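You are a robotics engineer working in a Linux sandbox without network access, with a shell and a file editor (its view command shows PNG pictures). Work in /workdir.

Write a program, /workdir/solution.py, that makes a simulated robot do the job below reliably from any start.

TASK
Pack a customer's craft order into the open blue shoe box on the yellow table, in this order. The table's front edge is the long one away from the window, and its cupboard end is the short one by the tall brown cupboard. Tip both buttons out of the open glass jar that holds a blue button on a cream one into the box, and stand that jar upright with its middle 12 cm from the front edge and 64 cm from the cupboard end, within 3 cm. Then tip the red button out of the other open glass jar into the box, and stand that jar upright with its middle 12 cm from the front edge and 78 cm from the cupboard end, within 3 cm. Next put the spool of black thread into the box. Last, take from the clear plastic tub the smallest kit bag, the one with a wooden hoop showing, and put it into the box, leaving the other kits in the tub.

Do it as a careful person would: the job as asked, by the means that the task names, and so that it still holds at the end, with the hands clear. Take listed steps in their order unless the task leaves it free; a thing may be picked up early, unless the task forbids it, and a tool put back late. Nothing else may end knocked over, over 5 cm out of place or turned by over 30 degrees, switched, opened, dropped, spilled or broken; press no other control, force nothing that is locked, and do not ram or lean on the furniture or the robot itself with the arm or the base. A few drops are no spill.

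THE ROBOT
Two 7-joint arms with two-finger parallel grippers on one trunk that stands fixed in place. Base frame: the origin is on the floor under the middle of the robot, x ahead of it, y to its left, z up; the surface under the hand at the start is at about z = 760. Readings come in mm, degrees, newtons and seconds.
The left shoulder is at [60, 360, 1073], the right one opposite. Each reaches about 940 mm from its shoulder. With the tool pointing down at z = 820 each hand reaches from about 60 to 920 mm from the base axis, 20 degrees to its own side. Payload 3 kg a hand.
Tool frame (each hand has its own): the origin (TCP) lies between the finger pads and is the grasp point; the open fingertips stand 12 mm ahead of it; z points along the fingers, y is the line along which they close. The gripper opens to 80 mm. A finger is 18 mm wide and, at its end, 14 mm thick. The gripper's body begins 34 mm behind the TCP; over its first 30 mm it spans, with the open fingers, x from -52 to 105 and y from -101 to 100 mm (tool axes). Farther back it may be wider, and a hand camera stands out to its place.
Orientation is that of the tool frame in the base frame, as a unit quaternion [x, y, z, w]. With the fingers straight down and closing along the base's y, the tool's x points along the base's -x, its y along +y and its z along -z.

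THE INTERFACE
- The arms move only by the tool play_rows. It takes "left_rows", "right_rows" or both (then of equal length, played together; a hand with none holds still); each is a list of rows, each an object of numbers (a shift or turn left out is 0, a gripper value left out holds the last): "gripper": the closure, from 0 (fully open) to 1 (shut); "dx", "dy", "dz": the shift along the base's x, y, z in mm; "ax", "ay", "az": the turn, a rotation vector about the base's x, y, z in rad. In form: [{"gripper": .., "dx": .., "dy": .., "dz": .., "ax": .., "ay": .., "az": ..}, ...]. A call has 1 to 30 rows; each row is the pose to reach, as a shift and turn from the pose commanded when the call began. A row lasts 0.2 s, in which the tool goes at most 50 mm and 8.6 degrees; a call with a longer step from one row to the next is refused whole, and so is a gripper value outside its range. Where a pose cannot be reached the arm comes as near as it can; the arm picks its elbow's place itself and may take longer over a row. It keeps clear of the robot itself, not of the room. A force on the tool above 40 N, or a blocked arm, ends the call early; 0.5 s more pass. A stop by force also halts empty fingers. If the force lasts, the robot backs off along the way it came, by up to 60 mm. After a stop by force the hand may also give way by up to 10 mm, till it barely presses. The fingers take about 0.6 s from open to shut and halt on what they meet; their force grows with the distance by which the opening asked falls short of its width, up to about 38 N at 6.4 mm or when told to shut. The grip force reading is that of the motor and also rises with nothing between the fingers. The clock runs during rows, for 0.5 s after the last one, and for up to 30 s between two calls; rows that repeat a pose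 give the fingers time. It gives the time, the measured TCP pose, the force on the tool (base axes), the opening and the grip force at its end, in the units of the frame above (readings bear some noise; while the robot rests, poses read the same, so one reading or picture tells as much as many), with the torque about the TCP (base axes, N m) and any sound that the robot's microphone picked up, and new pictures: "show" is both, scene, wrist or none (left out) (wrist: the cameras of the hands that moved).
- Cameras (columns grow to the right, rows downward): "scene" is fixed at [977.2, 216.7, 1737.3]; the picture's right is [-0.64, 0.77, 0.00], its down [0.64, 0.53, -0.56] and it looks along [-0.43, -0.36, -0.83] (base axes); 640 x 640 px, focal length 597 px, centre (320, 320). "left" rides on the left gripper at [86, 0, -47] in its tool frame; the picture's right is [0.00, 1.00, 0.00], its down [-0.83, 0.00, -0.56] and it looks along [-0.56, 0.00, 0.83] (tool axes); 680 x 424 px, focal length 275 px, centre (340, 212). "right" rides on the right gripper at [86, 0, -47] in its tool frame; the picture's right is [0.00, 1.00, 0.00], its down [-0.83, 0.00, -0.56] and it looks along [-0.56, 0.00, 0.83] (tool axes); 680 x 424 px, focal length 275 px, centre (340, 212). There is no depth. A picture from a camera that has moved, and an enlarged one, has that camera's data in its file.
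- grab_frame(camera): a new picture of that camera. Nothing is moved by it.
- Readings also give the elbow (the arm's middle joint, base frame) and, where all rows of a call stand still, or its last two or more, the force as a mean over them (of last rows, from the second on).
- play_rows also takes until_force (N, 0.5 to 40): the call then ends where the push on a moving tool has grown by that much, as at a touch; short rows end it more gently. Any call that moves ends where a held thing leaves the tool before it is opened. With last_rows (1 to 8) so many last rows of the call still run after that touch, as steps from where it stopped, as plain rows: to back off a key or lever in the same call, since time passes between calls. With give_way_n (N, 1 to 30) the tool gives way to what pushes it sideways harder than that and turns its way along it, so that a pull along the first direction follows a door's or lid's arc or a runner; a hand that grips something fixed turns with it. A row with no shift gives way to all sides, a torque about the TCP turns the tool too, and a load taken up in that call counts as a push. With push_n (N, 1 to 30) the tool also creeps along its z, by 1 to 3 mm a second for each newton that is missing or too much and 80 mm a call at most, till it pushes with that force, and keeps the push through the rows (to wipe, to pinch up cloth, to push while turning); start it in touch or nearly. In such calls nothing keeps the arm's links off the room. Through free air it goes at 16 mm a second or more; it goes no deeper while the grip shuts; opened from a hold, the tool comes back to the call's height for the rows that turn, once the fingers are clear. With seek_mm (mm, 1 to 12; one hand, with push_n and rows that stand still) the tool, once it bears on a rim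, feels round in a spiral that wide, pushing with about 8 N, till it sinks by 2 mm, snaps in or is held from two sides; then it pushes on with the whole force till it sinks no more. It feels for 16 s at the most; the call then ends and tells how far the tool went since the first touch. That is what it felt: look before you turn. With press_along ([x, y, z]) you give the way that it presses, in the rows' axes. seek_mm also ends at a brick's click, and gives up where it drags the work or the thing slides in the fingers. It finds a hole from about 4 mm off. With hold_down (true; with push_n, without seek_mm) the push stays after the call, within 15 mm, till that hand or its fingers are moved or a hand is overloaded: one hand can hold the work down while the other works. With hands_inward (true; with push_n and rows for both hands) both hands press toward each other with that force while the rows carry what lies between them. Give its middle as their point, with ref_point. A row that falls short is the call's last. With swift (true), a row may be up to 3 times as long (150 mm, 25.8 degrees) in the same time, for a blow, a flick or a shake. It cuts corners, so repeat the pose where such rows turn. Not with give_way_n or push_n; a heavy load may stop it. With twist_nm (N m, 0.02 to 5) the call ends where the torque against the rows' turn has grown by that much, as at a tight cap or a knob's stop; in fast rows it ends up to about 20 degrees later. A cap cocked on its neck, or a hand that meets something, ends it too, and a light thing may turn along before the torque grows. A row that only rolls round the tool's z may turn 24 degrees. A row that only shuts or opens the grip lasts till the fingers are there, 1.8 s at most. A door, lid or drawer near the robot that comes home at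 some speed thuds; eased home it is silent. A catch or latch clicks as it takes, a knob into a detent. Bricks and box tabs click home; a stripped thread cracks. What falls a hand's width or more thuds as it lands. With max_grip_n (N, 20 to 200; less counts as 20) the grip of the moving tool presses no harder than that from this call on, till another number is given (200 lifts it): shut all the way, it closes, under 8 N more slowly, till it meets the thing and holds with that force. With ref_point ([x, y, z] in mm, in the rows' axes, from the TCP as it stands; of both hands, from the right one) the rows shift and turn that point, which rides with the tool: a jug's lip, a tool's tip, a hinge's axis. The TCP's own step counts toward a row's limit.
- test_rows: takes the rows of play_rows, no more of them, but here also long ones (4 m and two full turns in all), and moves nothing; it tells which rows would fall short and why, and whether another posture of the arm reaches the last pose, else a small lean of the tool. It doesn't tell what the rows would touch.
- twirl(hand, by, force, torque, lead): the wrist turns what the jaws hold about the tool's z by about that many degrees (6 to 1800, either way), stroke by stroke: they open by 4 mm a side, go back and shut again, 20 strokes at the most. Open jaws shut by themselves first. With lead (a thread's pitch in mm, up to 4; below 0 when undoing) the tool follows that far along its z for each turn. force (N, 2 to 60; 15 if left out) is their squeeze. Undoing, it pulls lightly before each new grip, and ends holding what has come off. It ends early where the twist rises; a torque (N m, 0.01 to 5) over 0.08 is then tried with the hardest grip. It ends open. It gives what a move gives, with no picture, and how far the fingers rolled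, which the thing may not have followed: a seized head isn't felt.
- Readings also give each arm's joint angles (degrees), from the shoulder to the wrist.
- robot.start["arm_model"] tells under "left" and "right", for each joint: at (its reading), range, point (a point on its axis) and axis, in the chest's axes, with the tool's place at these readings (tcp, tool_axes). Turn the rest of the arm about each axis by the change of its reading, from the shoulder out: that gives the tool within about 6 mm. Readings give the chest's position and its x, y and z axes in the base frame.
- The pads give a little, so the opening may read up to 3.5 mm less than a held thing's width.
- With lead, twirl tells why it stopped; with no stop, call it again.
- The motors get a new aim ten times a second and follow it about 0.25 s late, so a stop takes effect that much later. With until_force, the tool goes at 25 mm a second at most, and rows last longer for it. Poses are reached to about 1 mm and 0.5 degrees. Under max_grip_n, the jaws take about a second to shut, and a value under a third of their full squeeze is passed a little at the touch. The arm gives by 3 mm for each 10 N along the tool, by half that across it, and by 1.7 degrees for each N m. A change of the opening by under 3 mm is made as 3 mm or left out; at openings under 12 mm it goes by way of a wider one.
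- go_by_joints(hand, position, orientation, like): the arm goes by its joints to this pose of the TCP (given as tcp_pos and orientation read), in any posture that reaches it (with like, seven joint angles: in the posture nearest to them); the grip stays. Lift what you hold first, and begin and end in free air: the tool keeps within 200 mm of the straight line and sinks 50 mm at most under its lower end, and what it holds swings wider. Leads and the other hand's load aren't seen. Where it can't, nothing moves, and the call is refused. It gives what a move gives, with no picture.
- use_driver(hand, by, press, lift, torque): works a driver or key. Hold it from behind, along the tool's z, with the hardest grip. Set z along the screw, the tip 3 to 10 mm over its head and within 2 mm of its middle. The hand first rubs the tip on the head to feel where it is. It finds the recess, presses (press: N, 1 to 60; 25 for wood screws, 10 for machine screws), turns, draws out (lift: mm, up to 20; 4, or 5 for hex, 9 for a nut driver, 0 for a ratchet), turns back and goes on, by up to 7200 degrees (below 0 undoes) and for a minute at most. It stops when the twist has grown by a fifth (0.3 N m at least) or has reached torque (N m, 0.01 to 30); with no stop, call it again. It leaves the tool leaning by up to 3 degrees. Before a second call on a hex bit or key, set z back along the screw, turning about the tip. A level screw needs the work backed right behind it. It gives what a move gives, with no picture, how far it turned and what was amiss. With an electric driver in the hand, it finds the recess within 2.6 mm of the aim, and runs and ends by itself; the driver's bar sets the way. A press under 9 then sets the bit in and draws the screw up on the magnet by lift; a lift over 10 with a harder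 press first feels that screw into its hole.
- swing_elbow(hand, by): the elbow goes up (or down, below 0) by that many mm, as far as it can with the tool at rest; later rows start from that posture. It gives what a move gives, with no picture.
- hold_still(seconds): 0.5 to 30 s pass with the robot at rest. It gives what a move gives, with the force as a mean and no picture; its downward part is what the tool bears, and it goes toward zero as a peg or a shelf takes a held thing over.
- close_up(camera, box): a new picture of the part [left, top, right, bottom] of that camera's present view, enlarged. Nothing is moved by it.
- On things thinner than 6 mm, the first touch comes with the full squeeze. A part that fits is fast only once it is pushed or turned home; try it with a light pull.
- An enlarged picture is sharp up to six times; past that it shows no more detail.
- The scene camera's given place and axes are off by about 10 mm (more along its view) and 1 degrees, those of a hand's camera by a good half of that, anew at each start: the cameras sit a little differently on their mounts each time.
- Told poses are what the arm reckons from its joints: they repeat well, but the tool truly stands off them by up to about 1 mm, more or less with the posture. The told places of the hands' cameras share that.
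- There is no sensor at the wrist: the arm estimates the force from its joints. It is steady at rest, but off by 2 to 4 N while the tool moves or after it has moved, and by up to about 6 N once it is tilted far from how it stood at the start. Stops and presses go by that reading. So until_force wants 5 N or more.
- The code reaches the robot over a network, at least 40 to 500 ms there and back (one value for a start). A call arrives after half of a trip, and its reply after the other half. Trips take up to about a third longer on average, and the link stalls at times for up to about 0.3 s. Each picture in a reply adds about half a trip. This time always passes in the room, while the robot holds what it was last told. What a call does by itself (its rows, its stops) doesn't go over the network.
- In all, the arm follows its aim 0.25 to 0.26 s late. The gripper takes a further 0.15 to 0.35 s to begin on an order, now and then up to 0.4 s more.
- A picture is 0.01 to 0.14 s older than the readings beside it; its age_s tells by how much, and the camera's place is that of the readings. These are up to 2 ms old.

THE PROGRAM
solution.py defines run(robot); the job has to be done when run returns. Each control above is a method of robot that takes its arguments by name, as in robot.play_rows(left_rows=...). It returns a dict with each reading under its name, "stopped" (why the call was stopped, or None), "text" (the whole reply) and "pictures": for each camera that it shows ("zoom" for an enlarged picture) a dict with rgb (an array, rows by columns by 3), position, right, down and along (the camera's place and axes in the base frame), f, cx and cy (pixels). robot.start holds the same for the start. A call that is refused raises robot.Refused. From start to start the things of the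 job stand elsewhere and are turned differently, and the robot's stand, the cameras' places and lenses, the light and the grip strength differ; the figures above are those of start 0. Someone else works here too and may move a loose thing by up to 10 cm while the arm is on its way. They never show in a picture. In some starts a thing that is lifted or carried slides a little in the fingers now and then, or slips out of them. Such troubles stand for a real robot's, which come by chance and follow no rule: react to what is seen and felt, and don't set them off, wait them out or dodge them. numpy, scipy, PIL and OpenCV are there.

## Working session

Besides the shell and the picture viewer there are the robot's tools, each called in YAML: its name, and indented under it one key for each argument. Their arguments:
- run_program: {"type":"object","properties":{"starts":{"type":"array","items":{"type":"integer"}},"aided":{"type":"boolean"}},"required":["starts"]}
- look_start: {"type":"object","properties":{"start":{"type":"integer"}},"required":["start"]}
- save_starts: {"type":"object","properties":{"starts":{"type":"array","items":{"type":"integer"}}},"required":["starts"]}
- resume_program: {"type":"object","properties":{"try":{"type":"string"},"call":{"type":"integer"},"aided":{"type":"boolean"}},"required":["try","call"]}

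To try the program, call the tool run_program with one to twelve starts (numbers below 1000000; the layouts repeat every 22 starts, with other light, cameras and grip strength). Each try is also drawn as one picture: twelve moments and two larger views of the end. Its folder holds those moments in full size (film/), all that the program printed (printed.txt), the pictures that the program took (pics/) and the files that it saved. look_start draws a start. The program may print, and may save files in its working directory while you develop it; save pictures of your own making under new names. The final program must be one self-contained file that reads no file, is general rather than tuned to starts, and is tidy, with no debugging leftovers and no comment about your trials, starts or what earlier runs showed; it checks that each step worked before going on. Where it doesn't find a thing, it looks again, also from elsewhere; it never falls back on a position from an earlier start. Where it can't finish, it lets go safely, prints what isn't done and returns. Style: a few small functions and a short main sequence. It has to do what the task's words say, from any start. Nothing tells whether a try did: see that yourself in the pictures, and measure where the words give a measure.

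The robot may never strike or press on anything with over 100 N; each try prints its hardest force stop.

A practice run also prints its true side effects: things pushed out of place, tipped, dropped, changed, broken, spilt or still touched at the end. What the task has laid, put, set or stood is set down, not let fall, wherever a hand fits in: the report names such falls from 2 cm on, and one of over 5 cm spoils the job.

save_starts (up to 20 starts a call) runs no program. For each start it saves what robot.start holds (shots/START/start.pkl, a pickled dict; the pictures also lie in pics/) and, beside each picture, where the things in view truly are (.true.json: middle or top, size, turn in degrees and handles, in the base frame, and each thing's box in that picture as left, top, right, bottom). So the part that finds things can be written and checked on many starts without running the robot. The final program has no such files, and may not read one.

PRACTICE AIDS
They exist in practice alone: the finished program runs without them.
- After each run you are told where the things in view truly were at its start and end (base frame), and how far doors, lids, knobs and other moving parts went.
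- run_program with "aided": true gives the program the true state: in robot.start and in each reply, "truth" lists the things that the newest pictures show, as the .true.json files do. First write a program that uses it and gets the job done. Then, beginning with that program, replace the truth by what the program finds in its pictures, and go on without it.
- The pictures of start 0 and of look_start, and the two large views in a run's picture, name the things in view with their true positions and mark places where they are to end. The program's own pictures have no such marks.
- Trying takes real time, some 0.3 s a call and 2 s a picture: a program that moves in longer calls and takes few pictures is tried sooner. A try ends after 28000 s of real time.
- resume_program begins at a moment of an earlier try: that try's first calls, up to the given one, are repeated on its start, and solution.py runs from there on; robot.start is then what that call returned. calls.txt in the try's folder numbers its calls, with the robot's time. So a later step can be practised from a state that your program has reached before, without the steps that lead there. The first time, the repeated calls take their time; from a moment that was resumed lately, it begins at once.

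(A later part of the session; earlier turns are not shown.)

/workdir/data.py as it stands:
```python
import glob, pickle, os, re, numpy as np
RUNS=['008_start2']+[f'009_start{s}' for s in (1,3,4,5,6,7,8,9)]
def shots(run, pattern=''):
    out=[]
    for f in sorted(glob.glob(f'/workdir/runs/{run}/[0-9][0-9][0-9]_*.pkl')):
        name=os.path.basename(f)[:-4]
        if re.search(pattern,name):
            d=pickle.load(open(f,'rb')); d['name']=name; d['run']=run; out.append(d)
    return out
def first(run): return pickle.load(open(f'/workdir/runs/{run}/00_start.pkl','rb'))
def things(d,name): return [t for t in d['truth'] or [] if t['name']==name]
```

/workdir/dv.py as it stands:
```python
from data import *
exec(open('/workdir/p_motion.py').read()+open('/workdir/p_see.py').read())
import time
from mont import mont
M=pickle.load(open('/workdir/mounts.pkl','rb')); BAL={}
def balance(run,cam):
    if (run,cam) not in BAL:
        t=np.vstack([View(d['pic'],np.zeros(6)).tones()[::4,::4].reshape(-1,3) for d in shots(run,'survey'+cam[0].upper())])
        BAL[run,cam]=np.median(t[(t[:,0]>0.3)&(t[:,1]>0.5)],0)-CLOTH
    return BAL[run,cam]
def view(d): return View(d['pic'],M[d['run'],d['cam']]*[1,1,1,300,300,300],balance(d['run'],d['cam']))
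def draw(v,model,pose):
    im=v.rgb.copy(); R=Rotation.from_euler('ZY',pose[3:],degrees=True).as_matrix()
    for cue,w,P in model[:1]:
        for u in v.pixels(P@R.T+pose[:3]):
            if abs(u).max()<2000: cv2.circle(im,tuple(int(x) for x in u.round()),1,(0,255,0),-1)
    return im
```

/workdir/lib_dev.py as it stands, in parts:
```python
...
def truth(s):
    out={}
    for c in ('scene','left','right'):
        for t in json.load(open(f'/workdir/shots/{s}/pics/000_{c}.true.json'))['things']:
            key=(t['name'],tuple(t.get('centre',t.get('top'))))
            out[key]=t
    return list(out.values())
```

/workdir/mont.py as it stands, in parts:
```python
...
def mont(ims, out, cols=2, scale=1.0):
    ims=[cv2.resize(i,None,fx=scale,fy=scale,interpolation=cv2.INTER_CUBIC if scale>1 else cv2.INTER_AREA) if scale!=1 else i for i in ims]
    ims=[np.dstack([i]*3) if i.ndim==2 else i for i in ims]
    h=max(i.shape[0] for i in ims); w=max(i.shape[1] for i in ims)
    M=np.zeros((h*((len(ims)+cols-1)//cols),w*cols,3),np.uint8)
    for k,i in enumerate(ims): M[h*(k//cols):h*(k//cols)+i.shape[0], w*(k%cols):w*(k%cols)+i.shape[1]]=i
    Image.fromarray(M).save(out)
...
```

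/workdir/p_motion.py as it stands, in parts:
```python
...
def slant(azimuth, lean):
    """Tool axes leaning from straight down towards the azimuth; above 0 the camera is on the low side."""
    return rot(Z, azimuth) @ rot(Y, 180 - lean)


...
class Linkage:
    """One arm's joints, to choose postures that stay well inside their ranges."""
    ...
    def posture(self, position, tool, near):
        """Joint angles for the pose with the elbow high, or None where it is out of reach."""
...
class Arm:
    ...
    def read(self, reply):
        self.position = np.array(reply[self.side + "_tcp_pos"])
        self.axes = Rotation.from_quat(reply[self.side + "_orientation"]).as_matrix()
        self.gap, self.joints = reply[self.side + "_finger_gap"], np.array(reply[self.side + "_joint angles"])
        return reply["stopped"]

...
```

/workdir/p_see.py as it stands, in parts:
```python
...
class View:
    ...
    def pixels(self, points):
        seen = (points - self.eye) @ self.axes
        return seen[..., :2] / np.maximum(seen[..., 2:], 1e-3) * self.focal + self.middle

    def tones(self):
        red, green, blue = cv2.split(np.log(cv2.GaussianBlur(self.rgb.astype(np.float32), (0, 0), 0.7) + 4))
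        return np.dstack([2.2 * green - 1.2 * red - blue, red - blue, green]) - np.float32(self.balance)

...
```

```bash
cd /workdir; cat e4.py; cat mont.py; cat t10.py; ls runs runs/009_start5; cat runs/009_start5/printed.txt | head -130 | cut -c1-200
```

```text
def run(robot):
    L, R = Arm(robot, 'left'), Arm(robot, 'right')
    T = {t['name']: t for t in robot.start['truth']}
    s = WHICH[tuple(int(x) for x in T['shoe box']['centre'][:2])]
    k = np.array(T['yellow table']['top']) + [209, -734, 100]
    tilt, gap, way = {1: (22, 42, [(16, 955), (14, 930), (3, 918), (-5, 903)]),
                      7: (22, 50, [(24, 955), (22, 935), (10, 920), (0, 903)]),
                      4: (35, 55, [(24, 955), (22, 935), (10, 915), (-2, 895)]),
                      8: (10, 50, [(24, 955), (22, 935), (10, 925), (0, 915)])}[s]
    def zoom(label):
        robot.label = label
        v = robot.grab_frame(camera='left')['pictures']['left'] if label == 'wide' else robot.close_up(camera='left', box=[255, 130, 425, 290])
    def hand(a): return rot(Y, -a) @ slant(-90, 0)
    G = hand(tilt)
    def tcp(dx, z): return at(k + [dx, 6, 0], z) - 12 * G[:, 2] - gap / 2 * G[:, 1]
    R.travel(tcp(-20, 1060), G); R.grip(gap)
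    for d in (330, 380, 430, 480):
        pose = view_pose(at(k + [10, 0, 0], 910), -90, 86, d)
        if L.reaches(pose): break
    print(d)
    L.travel(*pose); zoom('wide'); zoom('z0')
    R.move((tcp(way[0][0], 985), G))
    for i, w in enumerate(way):
        R.move((tcp(*w), G), step=8); zoom(f'z{i + 1}')
    R.grip(0); zoom('z5')
    p = R.position
    R.glide((p + 50 * Z, hand(10)), step=20); zoom('z6')
import sys, pickle, numpy as np, cv2
from PIL import Image
def load(p):
    if p.endswith('.pkl'): return pickle.load(open(p,'rb'))['pic']['rgb']
    return np.array(Image.open(p).convert('RGB'))
def mont(ims, out, cols=2, scale=1.0):
    ims=[cv2.resize(i,None,fx=scale,fy=scale,interpolation=cv2.INTER_CUBIC if scale>1 else cv2.INTER_AREA) if scale!=1 else i for i in ims]
    ims=[np.dstack([i]*3) if i.ndim==2 else i for i in ims]
    h=max(i.shape[0] for i in ims); w=max(i.shape[1] for i in ims)
    M=np.zeros((h*((len(ims)+cols-1)//cols),w*cols,3),np.uint8)
    for k,i in enumerate(ims): M[h*(k//cols):h*(k//cols)+i.shape[0], w*(k%cols):w*(k%cols)+i.shape[1]]=i
    Image.fromarray(M).save(out)
if __name__=='__main__':
    mont([load(p) for p in sys.argv[4:]], sys.argv[1], int(sys.argv[2]), float(sys.argv[3]))
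from dv import *
H=hand_points(45)
for z in (793,788):
  best=[]
  for lean in (-10,-13,-16,-20):
    for tilt in (10,14,18):
      for along in (45,50,55):
        for off in range(0,24,2):
            G=rot(X,tilt)@slant(0,lean); P=H@G.T+[off,along,z]; low=P[P[:,2]<880]
            best.append((round(min(92-abs(low[:,0]).max(),152-abs(low[:,1]).max()),1),lean,tilt,along,off,round(P[:,2].min()-764)))
  print(z,sorted(best)[::-1][:4],[b for b in best if b[1:5]==(-16,14,50,8)])
st=first(RUNS[1])
for s in ('left','right'): print(np.round(st['arm_model'][s]['range']).tolist())
for r in RUNS[1:]: st=first(r); print(st['left_tcp_pos'],st['right_tcp_pos'],end=' | ')
runs:
002_start0
003_start0
004_start0
005_start0
006_start0
007_start0
008_start1
008_start2
008_start3
009_start1
009_start3
009_start4
009_start5
009_start6
009_start7
009_start8
009_start9
010_start1
010_start4
010_start7
010_start8

runs/009_start5:
002_surveyR0.pkl
004_surveyR1.pkl
006_kit_front.pkl
008_surveyR2.pkl
00_start.pkl
010_surveyL0.pkl
012_surveyL1.pkl
015_jar0_top.pkl
017_jar0_high.pkl
019_jar0_pre.pkl
021_jar0_at.pkl
024_jar0_lift.pkl
026_jar0_over.pkl
028_jar0_side.pkl
030_jar0_tipped.pkl
032_jar0_back.pkl
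034_jar0_goal.pkl
038_jar0_left.pkl
042_jar1_top.pkl
044_jar1_high.pkl
046_jar1_pre.pkl
048_jar1_at.pkl
051_jar1_lift.pkl
053_jar1_over.pkl
055_jar1_side.pkl
057_jar1_tipped.pkl
059_jar1_back.pkl
061_jar1_goal.pkl
065_jar1_left.pkl
069_spool_top.pkl
072_spool_pre.pkl
075_spool_pre.pkl
077_spool_at.pkl
082_lost.pkl
calls.txt
film
film.png
pics
printed.txt
solution.py
#1 run299 play r t=1.8 p=[486,-275,1089] Fz=0.8 gap=80.1/0.0 q=[7,-16,5,132,-3,71,-31] 
#2 surveyR0 look right jar[650,120,804] box[512,-284,818] button[650,120,771] jar[690,250,804] button[690,250,766] spool[728,-45,781] kit[759,-414,860]t8
#3 run299 play r t=5.0 p=[531,-294,1102] Fz=0.6 gap=80.1/0.0 q=[-1,-6,3,120,15,78,47] 
#4 surveyR1 look right button[650,120,766]
#5 run300 play r t=7.4 p=[634,-415,1002] Fz=1.1 gap=80.1/0.0 q=[-4,2,0,133,5,23,-10] 
#6 kit_front look right
#7 run301 play r t=9.3 p=[450,-420,1149] Fz=-0.2 gap=80.1/0.0 q=[-6,-30,-1,136,0,72,-7] 
#8 surveyR2 look right
#9 run303 play l t=11.8 p=[551,133,1045] Fz=-0.8 gap=80.1/0.1 q=[10,3,12,118,7,63,54] 
#10 surveyL0 look left
#11 run303 play l t=16.0 p=[565,156,1044] Fz=-1.4 gap=80.1/0.0 q=[8,4,15,115,-7,67,-37] 
#12 surveyL1 look left
#13 pour_jar208 play l t=17.0 p=[565,156,1044] Fz=-1.4 gap=80.1/0.0 q=[8,4,15,115,-7,67,-37] 
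#14 pour_jar209 go_b l t=19.1 p=[633,135,959] Fz=-0.6 gap=80.1/0.1 q=[10,21,12,105,-7,59,-13] 
#15 jar0_top look left
   clear 18 cost 0.5
#16 pour_jar214 go_b l t=22.8 p=[635,177,962] Fz=-1.2 gap=80.1/0.0 q=[0,14,10,123,72,44,-121] 
#17 jar0_high look left
#18 pour_jar214 play l t=24.1 p=[638,166,881] Fz=-0.8 gap=80.1/0.1 q=[0,24,12,121,79,39,-131] 
#19 jar0_pre look left
#20 pour_jar216 play l t=25.6 p=[650,121,843] Fz=-1.9 gap=80.1/0.0 q=[2,32,14,114,81,35,-133] 
#21 jar0_at look left
#22 pour_jar219 play l t=27.5 p=[650,122,843] Fz=-1.8 gap=54.9/33.9 q=[2,32,14,114,81,35,-133] 
#23 pour_jar220 play l t=29.1 p=[649,122,989] Fz=-3.5 gap=54.9/34.0 q=[2,15,13,119,70,41,-114] 
#24 jar0_lift look left jar[649,120,950] button[650,120,918] button[650,120,913] HELD[29,0,26]
#25 pour_jar225 play l t=32.8 p=[513,-339,986] Fz=-2.8 gap=54.9/34.0 q=[40,46,18,75,46,32,-84] 
#26 jar0_over look left jar[513,-341,946]t1 button[514,-341,913]t1 button[514,-341,909]t1 HELD[29,0,27]
#27 pour_jar227 play l t=37.0 p=[513,-339,985] Fz=0.0 gap=54.6/33.9 q=[27,52,33,77,87,38,-51] 
#28 jar0_side look left jar[480,-359,976]t77 button[456,-374,954]t77 button[451,-375,953]t77 HELD[29,0,26]
#29 pour_jar228 play l t=40.7 p=[512,-339,984] Fz=-0.1 gap=54.6/33.3 q=[19,61,43,76,96,49,13]  heard: thud, thud
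#30 jar0_tipped look left jar[499,-358,1016]t145 button[593,-278,777]t118 button[599,-340,778]t90 HELD[30,0,26]
#31 pour_jar229 play l t=46.6 p=[513,-339,986] Fz=-2.3 gap=54.6/34.4 q=[40,46,18,75,46,32,-84] 
#32 jar0_back look left jar[513,-340,947]t1 HELD[29,0,26]
   clear 78 cost 0.0
#33 pour_jar231 play l t=50.9 p=[510,100,856] Fz=-3.0 gap=54.6/34.0 q=[5,17,17,136,94,36,-144] 
#34 jar0_goal look left jar[511,99,817] HELD[29,0,26]
#35 pour_jar232 play l t=52.7 p=[510,100,843] Fz=-0.4 gap=54.6/34.1 q=[5,19,17,136,96,36,-147] stopped in row 5 (left hand): the force on the tool changed by as much as was asked; the commanded p
#36 pour_jar233 play l t=53.9 p=[510,100,843] Fz=-0.7 gap=79.8/0.1 q=[5,19,17,136,96,36,-147] 
#37 pour_jar234 play l t=55.3 p=[502,145,882] Fz=-1.1 gap=79.8/0.1 q=[2,10,14,142,89,40,-142] 
#38 jar0_left look left jar[511,98,804]
#39 pour_jar235 play l t=57.3 p=[503,145,962] Fz=0.0 gap=79.8/0.0 q=[2,-2,14,144,80,44,-128] 
#40 pour_jar208 play l t=58.1 p=[503,145,962] Fz=0.1 gap=79.8/0.0 q=[2,-2,14,144,80,44,-128] 
#41 pour_jar209 go_b l t=62.1 p=[672,265,958] Fz=-1.8 gap=79.8/0.1 q=[3,21,7,105,-6,58,-26] 
#42 jar1_top look left
   clear 122 cost 0.0
#43 pour_jar214 go_b l t=65.4 p=[670,306,961] Fz=-0.8 gap=79.8/0.0 q=[-12,17,8,119,65,50,-121] 
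#44 jar1_high look left
#45 pour_jar214 play l t=66.6 p=[673,294,882] Fz=-0.8 gap=79.8/0.1 q=[-12,27,10,116,70,46,-130] 
#46 jar1_pre look left
#47 pour_jar216 play l t=68.3 p=[690,252,842] Fz=-1.3 gap=79.8/0.1 q=[-9,34,12,112,74,41,-131] 
#48 jar1_at look left
#49 pour_jar219 play l t=70.4 p=[690,252,842] Fz=-0.7 gap=55.6/33.8 q=[-9,34,12,112,74,40,-131] 
#50 pour_jar220 play l t=72.0 p=[689,252,990] Fz=-2.5 gap=55.6/34.2 q=[-9,17,11,115,65,47,-115] 
#51 jar1_lift look left jar[690,251,953]t1 button[690,251,915]t1 HELD[27,0,25]
#52 pour_jar225 play l t=76.4 p=[513,-340,984] Fz=-2.1 gap=55.6/34.3 q=[38,47,21,75,43,31,-83] 
#53 jar1_over look left jar[512,-342,946]t1 button[513,-342,909]t1 HELD[28,0,27]
#54 pour_jar227 play l t=79.9 p=[513,-340,986] Fz=-0.5 gap=55.6/33.6 q=[25,53,37,77,85,36,-50] 
#55 jar1_side look left jar[482,-359,977]t78 button[452,-374,954]t78 HELD[28,0,25]
#56 pour_jar228 play l t=83.7 p=[514,-338,985] Fz=0.3 gap=55.6/34.4 q=[19,62,44,76,95,49,13]  heard: thud
#57 jar1_tipped look left jar[500,-357,1015]t146 button[454,-242,766]t180 HELD[28,1,26]
#58 pour_jar229 play l t=89.5 p=[513,-339,985] Fz=-2.3 gap=55.6/33.8 q=[38,47,21,75,43,31,-82] 
#59 jar1_back look left jar[513,-341,947]t1 HELD[28,1,26]
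   clear 91 cost 0.0
#60 pour_jar231 play l t=94.6 p=[510,240,858] Fz=-2.2 gap=55.6/34.3 q=[-8,13,11,142,80,46,-147] 
#61 jar1_goal look left jar[510,238,819] HELD[28,-1,26]
#62 pour_jar232 play l t=96.3 p=[510,240,842] Fz=0.7 gap=55.6/33.8 q=[-8,15,11,142,81,46,-150] stopped in row 5 (left hand): the force on the tool changed by as much as was asked; the commanded p
#63 pour_jar233 play l t=97.5 p=[510,240,842] Fz=0.9 gap=79.4/0.0 q=[-8,15,11,142,81,45,-149] 
#64 pour_jar234 play l t=99.0 p=[502,285,881] Fz=-1.0 gap=79.4/0.0 q=[-12,8,7,145,73,51,-145] 
#65 jar1_left look left jar[511,239,804]
#66 pour_jar235 play l t=100.1 p=[502,285,961] Fz=-1.0 gap=79.4/0.1 q=[-12,-4,7,146,65,57,-133] 
#67 spool239 go_b l t=104.2 p=[684,-19,951] Fz=-0.7 gap=79.4/0.1 q=[26,39,6,79,-4,60,3] 
#68 spool239 play l t=105.4 p=[684,-19,951] Fz=-0.5 gap=59.5/0.1 q=[26,38,6,79,-4,60,3] 
#69 spool_top look left
   clear 55 cost 9.166666666666666
#70 spool243 go_b l t=108.3 p=[728,-45,962] Fz=-1.8 gap=59.5/0.1 q=[26,57,3,44,13,80,75] 
#71 spool243 play l t=109.6 p=[728,-45,843] Fz=0.6 gap=59.5/0.1 q=[24,64,6,50,10,69,73] 
#72 spool_pre look left spool[785,-60,781]
   clear 83 cost 10.416666666666666
#73 spool243 go_b l t=117.3 p=[784,-61,962] Fz=-1.6 gap=59.5/0.1 q=[6,67,51,48,-43,64,-193] 
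#74 spool243 play l t=118.6 p=[785,-59,843] Fz=-1.2 gap=59.5/0.2 q=[6,76,50,49,-48,55,-192] 
#75 spool_pre look left spool[787,-61,781]
#76 spool245 play l t=120.2 p=[785,-61,791] Fz=-1.3 gap=59.5/0.0 q=[9,82,48,43,-48,53,-194] 
#77 spool_at look left
#78 spool246 play l t=121.8 p=[785,-60,791] Fz=-1.0 gap=16.1/34.0 q=[9,83,48,42,-48,53,-194] 
#79 spool246 play l t=123.8 p=[784,-60,979] Fz=-1.9 gap=16.1/33.8 q=[6,67,54,47,-45,67,-193] 
#80 spool252 go_by_joints REFUSED it found no way there; nothing moved
#81 spool252 play l t=126.2 p=[524,-221,980] Fz=-2.1 gap=16.1/34.2 q=[29,49,42,69,-52,79,-109] 
TROUBLE the left hand fell short
#82 lost look left spool[528,-220,973]t16 HELD[2,0,8]
#83 attempt290 hold l t=127.9 p=[524,-221,980] Fz=-2.5 gap=16.1/34.2 q=[29,49,42,69,-52,79,-109] 
#84 attempt291 play l t=128.7 p=[524,-221,986] Fz=-1.4 gap=16.1/34.1 q=[29,49,42,69,-51,80,-109] 
#85 attempt291 go_by_joints REFUSED it found no way there; nothing moved
#86 attempt291 play l t=129.7 p=[524,-221,986] Fz=-1.4 gap=16.1/34.1 q=[29,49,42,69,-51,80,-109] 
Traceback (most recent call last):
  File "solution.py", line 152, in travel
    stopped = self.read(self.robot.go_by_joints(
                        ~~~~~~~~~~~~~~~~~~~~~~~^
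  File "solution.py", line 326, in call
    try: r = getattr(s.robot, name)(**kw)
             ~~~~~~~~~~~~~~~~~~~~~~^^^^^^
Refused: it found no way there; nothing moved

During handling of the above exception, another exception occurred:

Traceback (most recent call last):
  File "solution.py", line 287, in attempt
    try: return step(arm, *args)
                ~~~~^^^^^^^^^^^^
  File "solution.py", line 252, in spool
    L.travel(at(p, 980), G); look(L, 'spool_over')
    ~~~~~~~~^^^^^^^^^^^^^^^
  File "solution.py", line 156, in travel
    return self.move((position, axes))
           ~~~~~~~~~^^^^^^^^^^^^^^^^^^
  File "solution.py", line 144, in move
    raise Trouble(stopped or f"the {self.side} hand fell short")
<run_path>.Trouble: the left hand fell short

During handling of the above exception, another exception occurred:

Traceback (most recent call last):
```

View /workdir/start0/pics/000_scene.png

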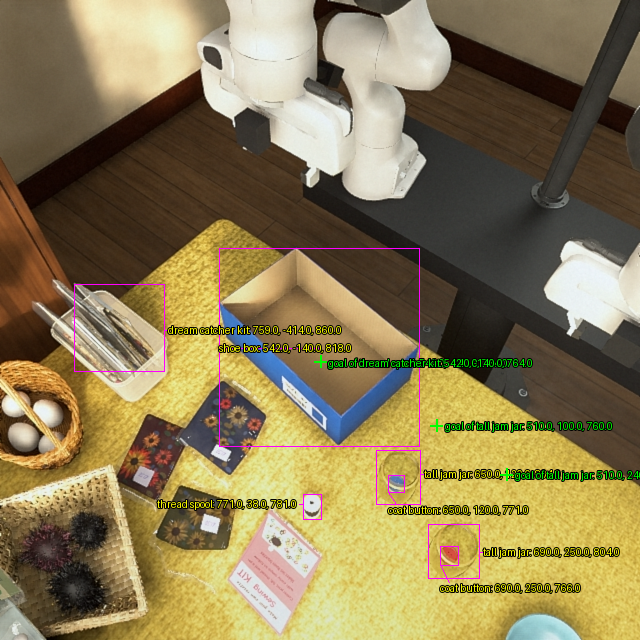

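```bash
cd /workdir; R=runs/009_start5; python mont.py v/m.png 2 1 $R/002_surveyR0.pkl $R/004_surveyR1.pkl $R/006_kit_front.pkl $R/008_surveyR2.pkl $R/010_surveyL0.pkl $R/012_surveyL1.pkl; python -c "
from lib_dev import *
import inspect
print(open('lib_dev.py').read())
for s in range(20):
    T=truth(s)
    T=T['scene'] if isinstance(T,dict) and 'scene' in T else T
    print(s, type(T))
    break
"; cat shots/0/pics/000_scene.true.json | head -c 3000
```

```text
import pickle, json, glob, numpy as np
def start(s): return pickle.load(open(f'/workdir/shots/{s}/start.pkl','rb'))
def truth(s):
    out={}
    for c in ('scene','left','right'):
        for t in json.load(open(f'/workdir/shots/{s}/pics/000_{c}.true.json'))['things']:
            key=(t['name'],tuple(t.get('centre',t.get('top'))))
            out[key]=t
    return list(out.values())

0 <class 'list'>
{"time_s": 0.0, "things": [{"name": "tall jam jar", "centre": [650.0, 120.0, 804.0], "size": [66.0, 66.0, 88.0], "yaw": -90.0, "tilt": 0, "foot_top_z": [760.0, 848.0], "box": [376, 450, 420, 504]}, {"name": "shoe box", "centre": [542.0, -140.0, 818.0], "size": [311.0, 191.0, 116.0], "yaw": 83.0, "tilt": 0, "foot_top_z": [760.0, 876.0], "box": [219, 248, 419, 446]}, {"name": "coat button", "centre": [650.0, 120.0, 771.0], "size": [28.0, 28.0, 5.0], "yaw": -90.0, "tilt": 0, "foot_top_z": [769.0, 774.0], "box": [388, 475, 404, 492]}, {"name": "yellow table", "top": [550.0, 320.0, 760.0], "size": [1560.0, 280.0], "yaw": -90.0}, {"name": "tall jam jar", "centre": [690.0, 250.0, 804.0], "size": [66.0, 66.0, 88.0], "yaw": -90.0, "tilt": 0, "foot_top_z": [760.0, 848.0], "box": [428, 524, 479, 578]}, {"name": "coat button", "centre": [690.0, 250.0, 766.0], "size": [28.0, 28.0, 5.0], "yaw": -90.0, "tilt": 0, "foot_top_z": [764.0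, 769.0], "box": [440, 546, 458, 565]}, {"name": "thread spool", "centre": [771.0, 38.0, 781.0], "size": [28.0, 28.0, 43.0], "yaw": -11.0, "tilt": 0, "foot_top_z": [760.0, 803.0], "box": [303, 494, 321, 519]}, {"name": "stock shoe box", "top": [542.0, -140.0, 764.0], "size": [304.0, 184.0], "yaw": 83.0}, {"name": "dream catcher kit", "centre": [759.0, -414.0, 860.0], "size": [162.0, 24.0, 193.0], "yaw": -90.0, "tilt": 8, "foot_top_z": [763.0, 957.0], "box": [74, 284, 164, 371]}]}
```

View /workdir/v/m.png

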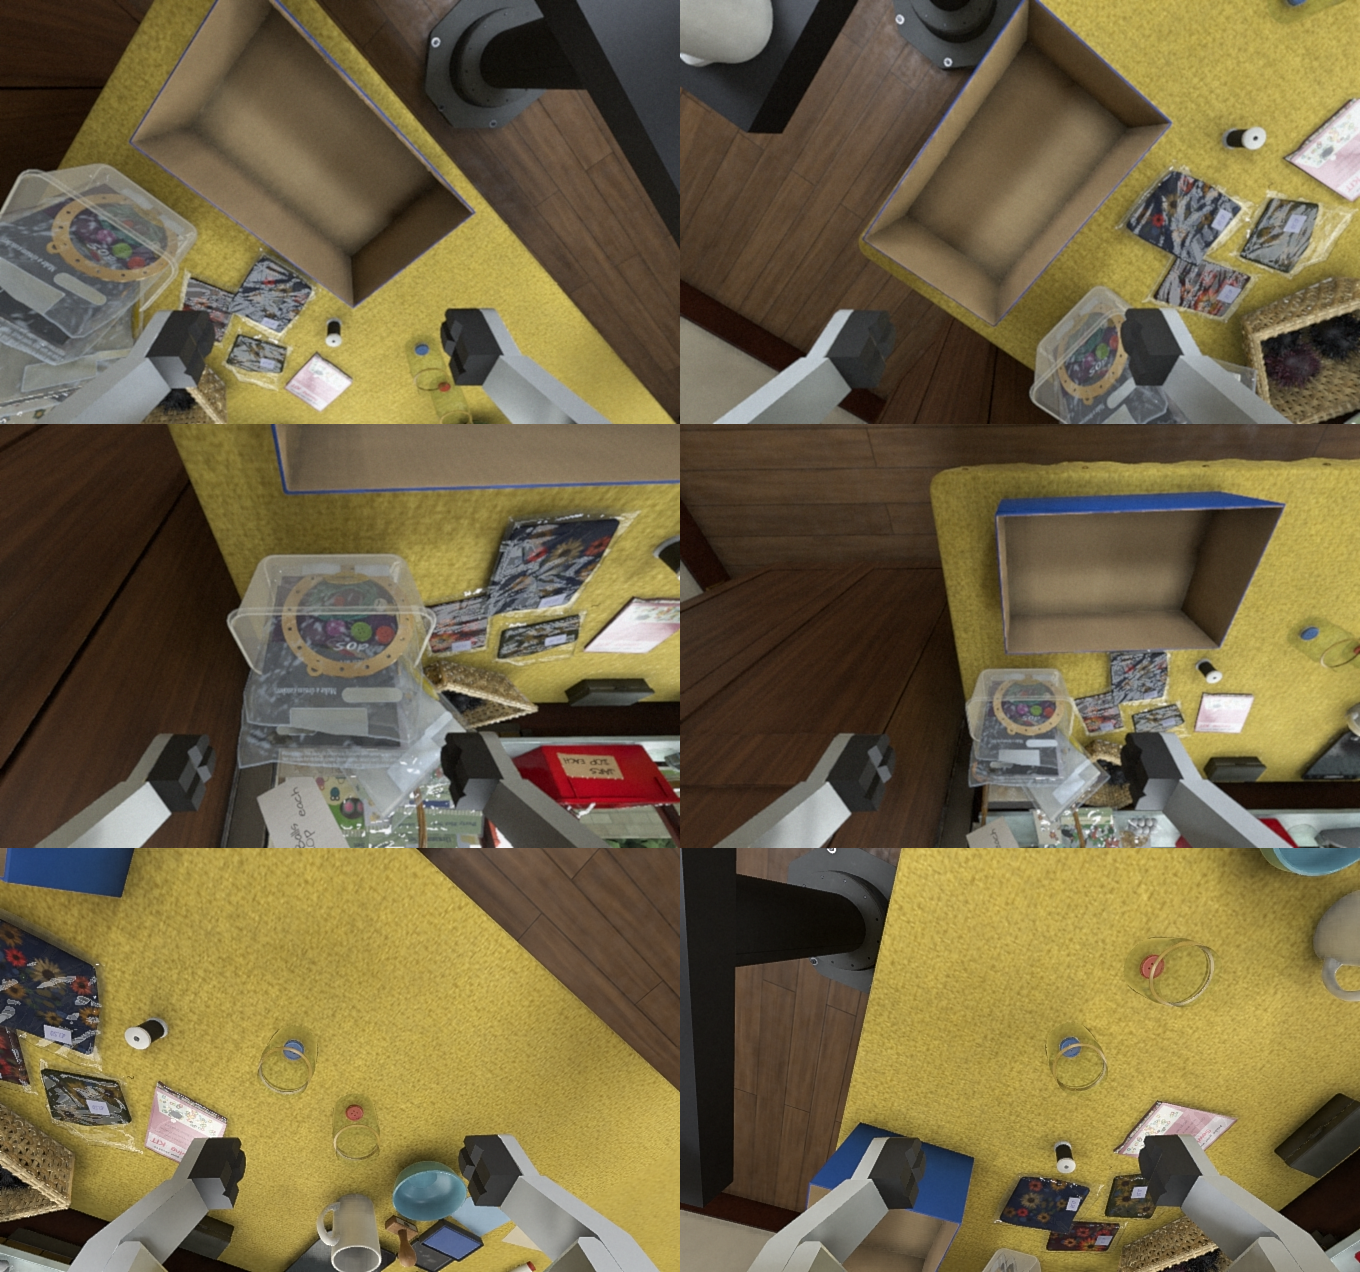

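```bash
cd /workdir; cat > t11.py <<'E'
from dv import *
ims=[]
for run in RUNS:
    for d in shots(run,'box_in|kit_end'):
        v=view(d); ims.append(v.rgb); T=v.tones()
        for b in things(d,'coat button'):
            u=v.pixels(np.array(b['centre'])+[5,0,2]).round().astype(int)
            if 'box_in' in d['name']: print(run,d['name'],b['centre'],b.get('tilt'),T[u[1],u[0]].round(2))
mont(ims[:12],'v/m.png',3,0.7)
st=first(RUNS[1]); print([k for k in st], st['text'][:200])
L=Linkage(st,'left'); t=time.time(); L.posture(np.array([700.,0,790]),slant(0,0),np.array(st['left_joint angles'])); print(time.time()-t)
print(L.points)
E
python t11.py; grep -h heard runs/009*/printed.txt runs/008*/printed.txt | sed 's/.*#[0-9]* \([a-z_]*[0-9]*\).*heard/\1 heard/' | sort | uniq -c; grep -h "left the tool" runs/00[89]*/printed.txt | cut -c1-250
```

```text
009_start1 086_box_in [540.0, 1.0, 766.0] 0 [-0.04 -0.41 -0.92]
009_start1 086_box_in [539.0, -163.0, 766.0] 0 [ 0.12  0.27 -0.32]
009_start1 086_box_in [509.0, -188.0, 766.0] 180 [-1.11  1.71 -1.6 ]
009_start4 086_box_in [578.0, -135.0, 766.0] 180 [-0.01 -0.71 -1.09]
009_start4 086_box_in [547.0, -121.0, 766.0] 0 [ 0.11  0.31 -0.3 ]
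009_start4 086_box_in [504.0, -132.0, 766.0] 180 [-1.03  1.66 -1.25]
009_start6 076_box_in [482.0, -198.0, 766.0] 180 [ 0.1  -0.73 -0.75]
009_start6 076_box_in [464.0, -36.0, 778.0] 115 [ 0.09  0.28 -0.16]
009_start6 076_box_in [595.0, -156.0, 778.0] 90 [-0.7   0.89 -1.09]
009_start7 102_box_in [532.0, -90.0, 766.0] 0 [ 0.12 -0.82 -0.95]
009_start7 102_box_in [578.0, -78.0, 778.0] 74 [ 0.08  0.23 -0.33]
009_start7 102_box_in [551.0, -72.0, 769.0] 11 [-0.94  1.38 -1.45]
009_start8 102_box_in [578.0, -65.0, 766.0] 0 [-0.05 -0.47 -0.47]
009_start8 102_box_in [539.0, -171.0, 766.0] 180 [0.08 0.23 0.02]
009_start8 102_box_in [500.0, -169.0, 766.0] 0 [-0.86  1.24 -1.19]
009_start9 086_box_in [615.0, -126.0, 766.0] 180 [ 0.14 -0.72 -1.07]
009_start9 086_box_in [652.0, -33.0, 766.0] 0 [ 0.13  0.3  -0.17]
009_start9 086_box_in [558.0, -107.0, 766.0] 0 [-0.98  1.35 -1.49]
['stopped', 'text', 'time_s', 'left_tcp_pos', 'left_orientation', 'left_contact_force', 'left_torque', 'left_finger_gap', 'left_grip_force', 'left_joint angles', 'left_elbow', 'right_tcp_pos', 'right_orientation', 'right_contact_force', 'right_torque', 'right_finger_gap', 'right_grip_force', 'right_joint angles', 'right_elbow', 'chest position', 'chest axes', 'truth', 'pictures', 'arm_model'] time_s: 0.0
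left_tcp_pos: [451.2, 261.9, 1238.2]
left_orientation: [0.0, 1.0, 0.0, 0.0]
left_contact_force: [0.0, 0.0, 0.0]
left_torque: [0.0, 0.0, 0.0]
left_finger_gap: 80.0
left_grip_force: 0.1
left
0.024258136749267578
[[  60.   359.9 1073.1]
 [  60.   359.9 1073.1]
 [ -87.5  372.3 1352.3]
 [ -16.3  356.2 1390.6]
 [ 364.8  278.4 1445.2]
 [ 364.8  278.4 1445.2]
 [ 451.2  262.  1338.2]]
      2 pour_jar224 heard: thud
      1 pour_jar224 heard: thud, thud
      8 pour_jar228 heard: thud
      8 pour_jar228 heard: thud, thud
#22 pour_jar216 play l t=25.6 p=[650,122,941] Fz=-6.1 gap=0.0/24.2 q=[2,20,14,118,74,38,-120] stopped in row 4 (left hand): the held thing left the tool; the commanded pose is now the measured o
TROUBLE stopped in row 4 (left hand): the held thing left the tool; the commanded pose is now the measured one
#23 pour_jar220 play l t=32.1 p=[600,222,948] Fz=-1.4 gap=0.0/18.5 q=[-12,10,17,131,72,45,-127] stopped in row 4 (left hand): the held thing left the tool; the commanded pose is now the measured o
TROUBLE stopped in row 4 (left hand): the held thing left the tool; the commanded pose is now the measured one
#23 pour_jar220 play l t=36.4 p=[650,172,978] Fz=-1.0 gap=0.0/22.9 q=[-4,14,15,121,69,44,-118] stopped in row 5 (left hand): the held thing left the tool; the commanded pose is now the measured o
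TROUBLE stopped in row 5 (left hand): the held thing left the tool; the commanded pose is now the measured one
```

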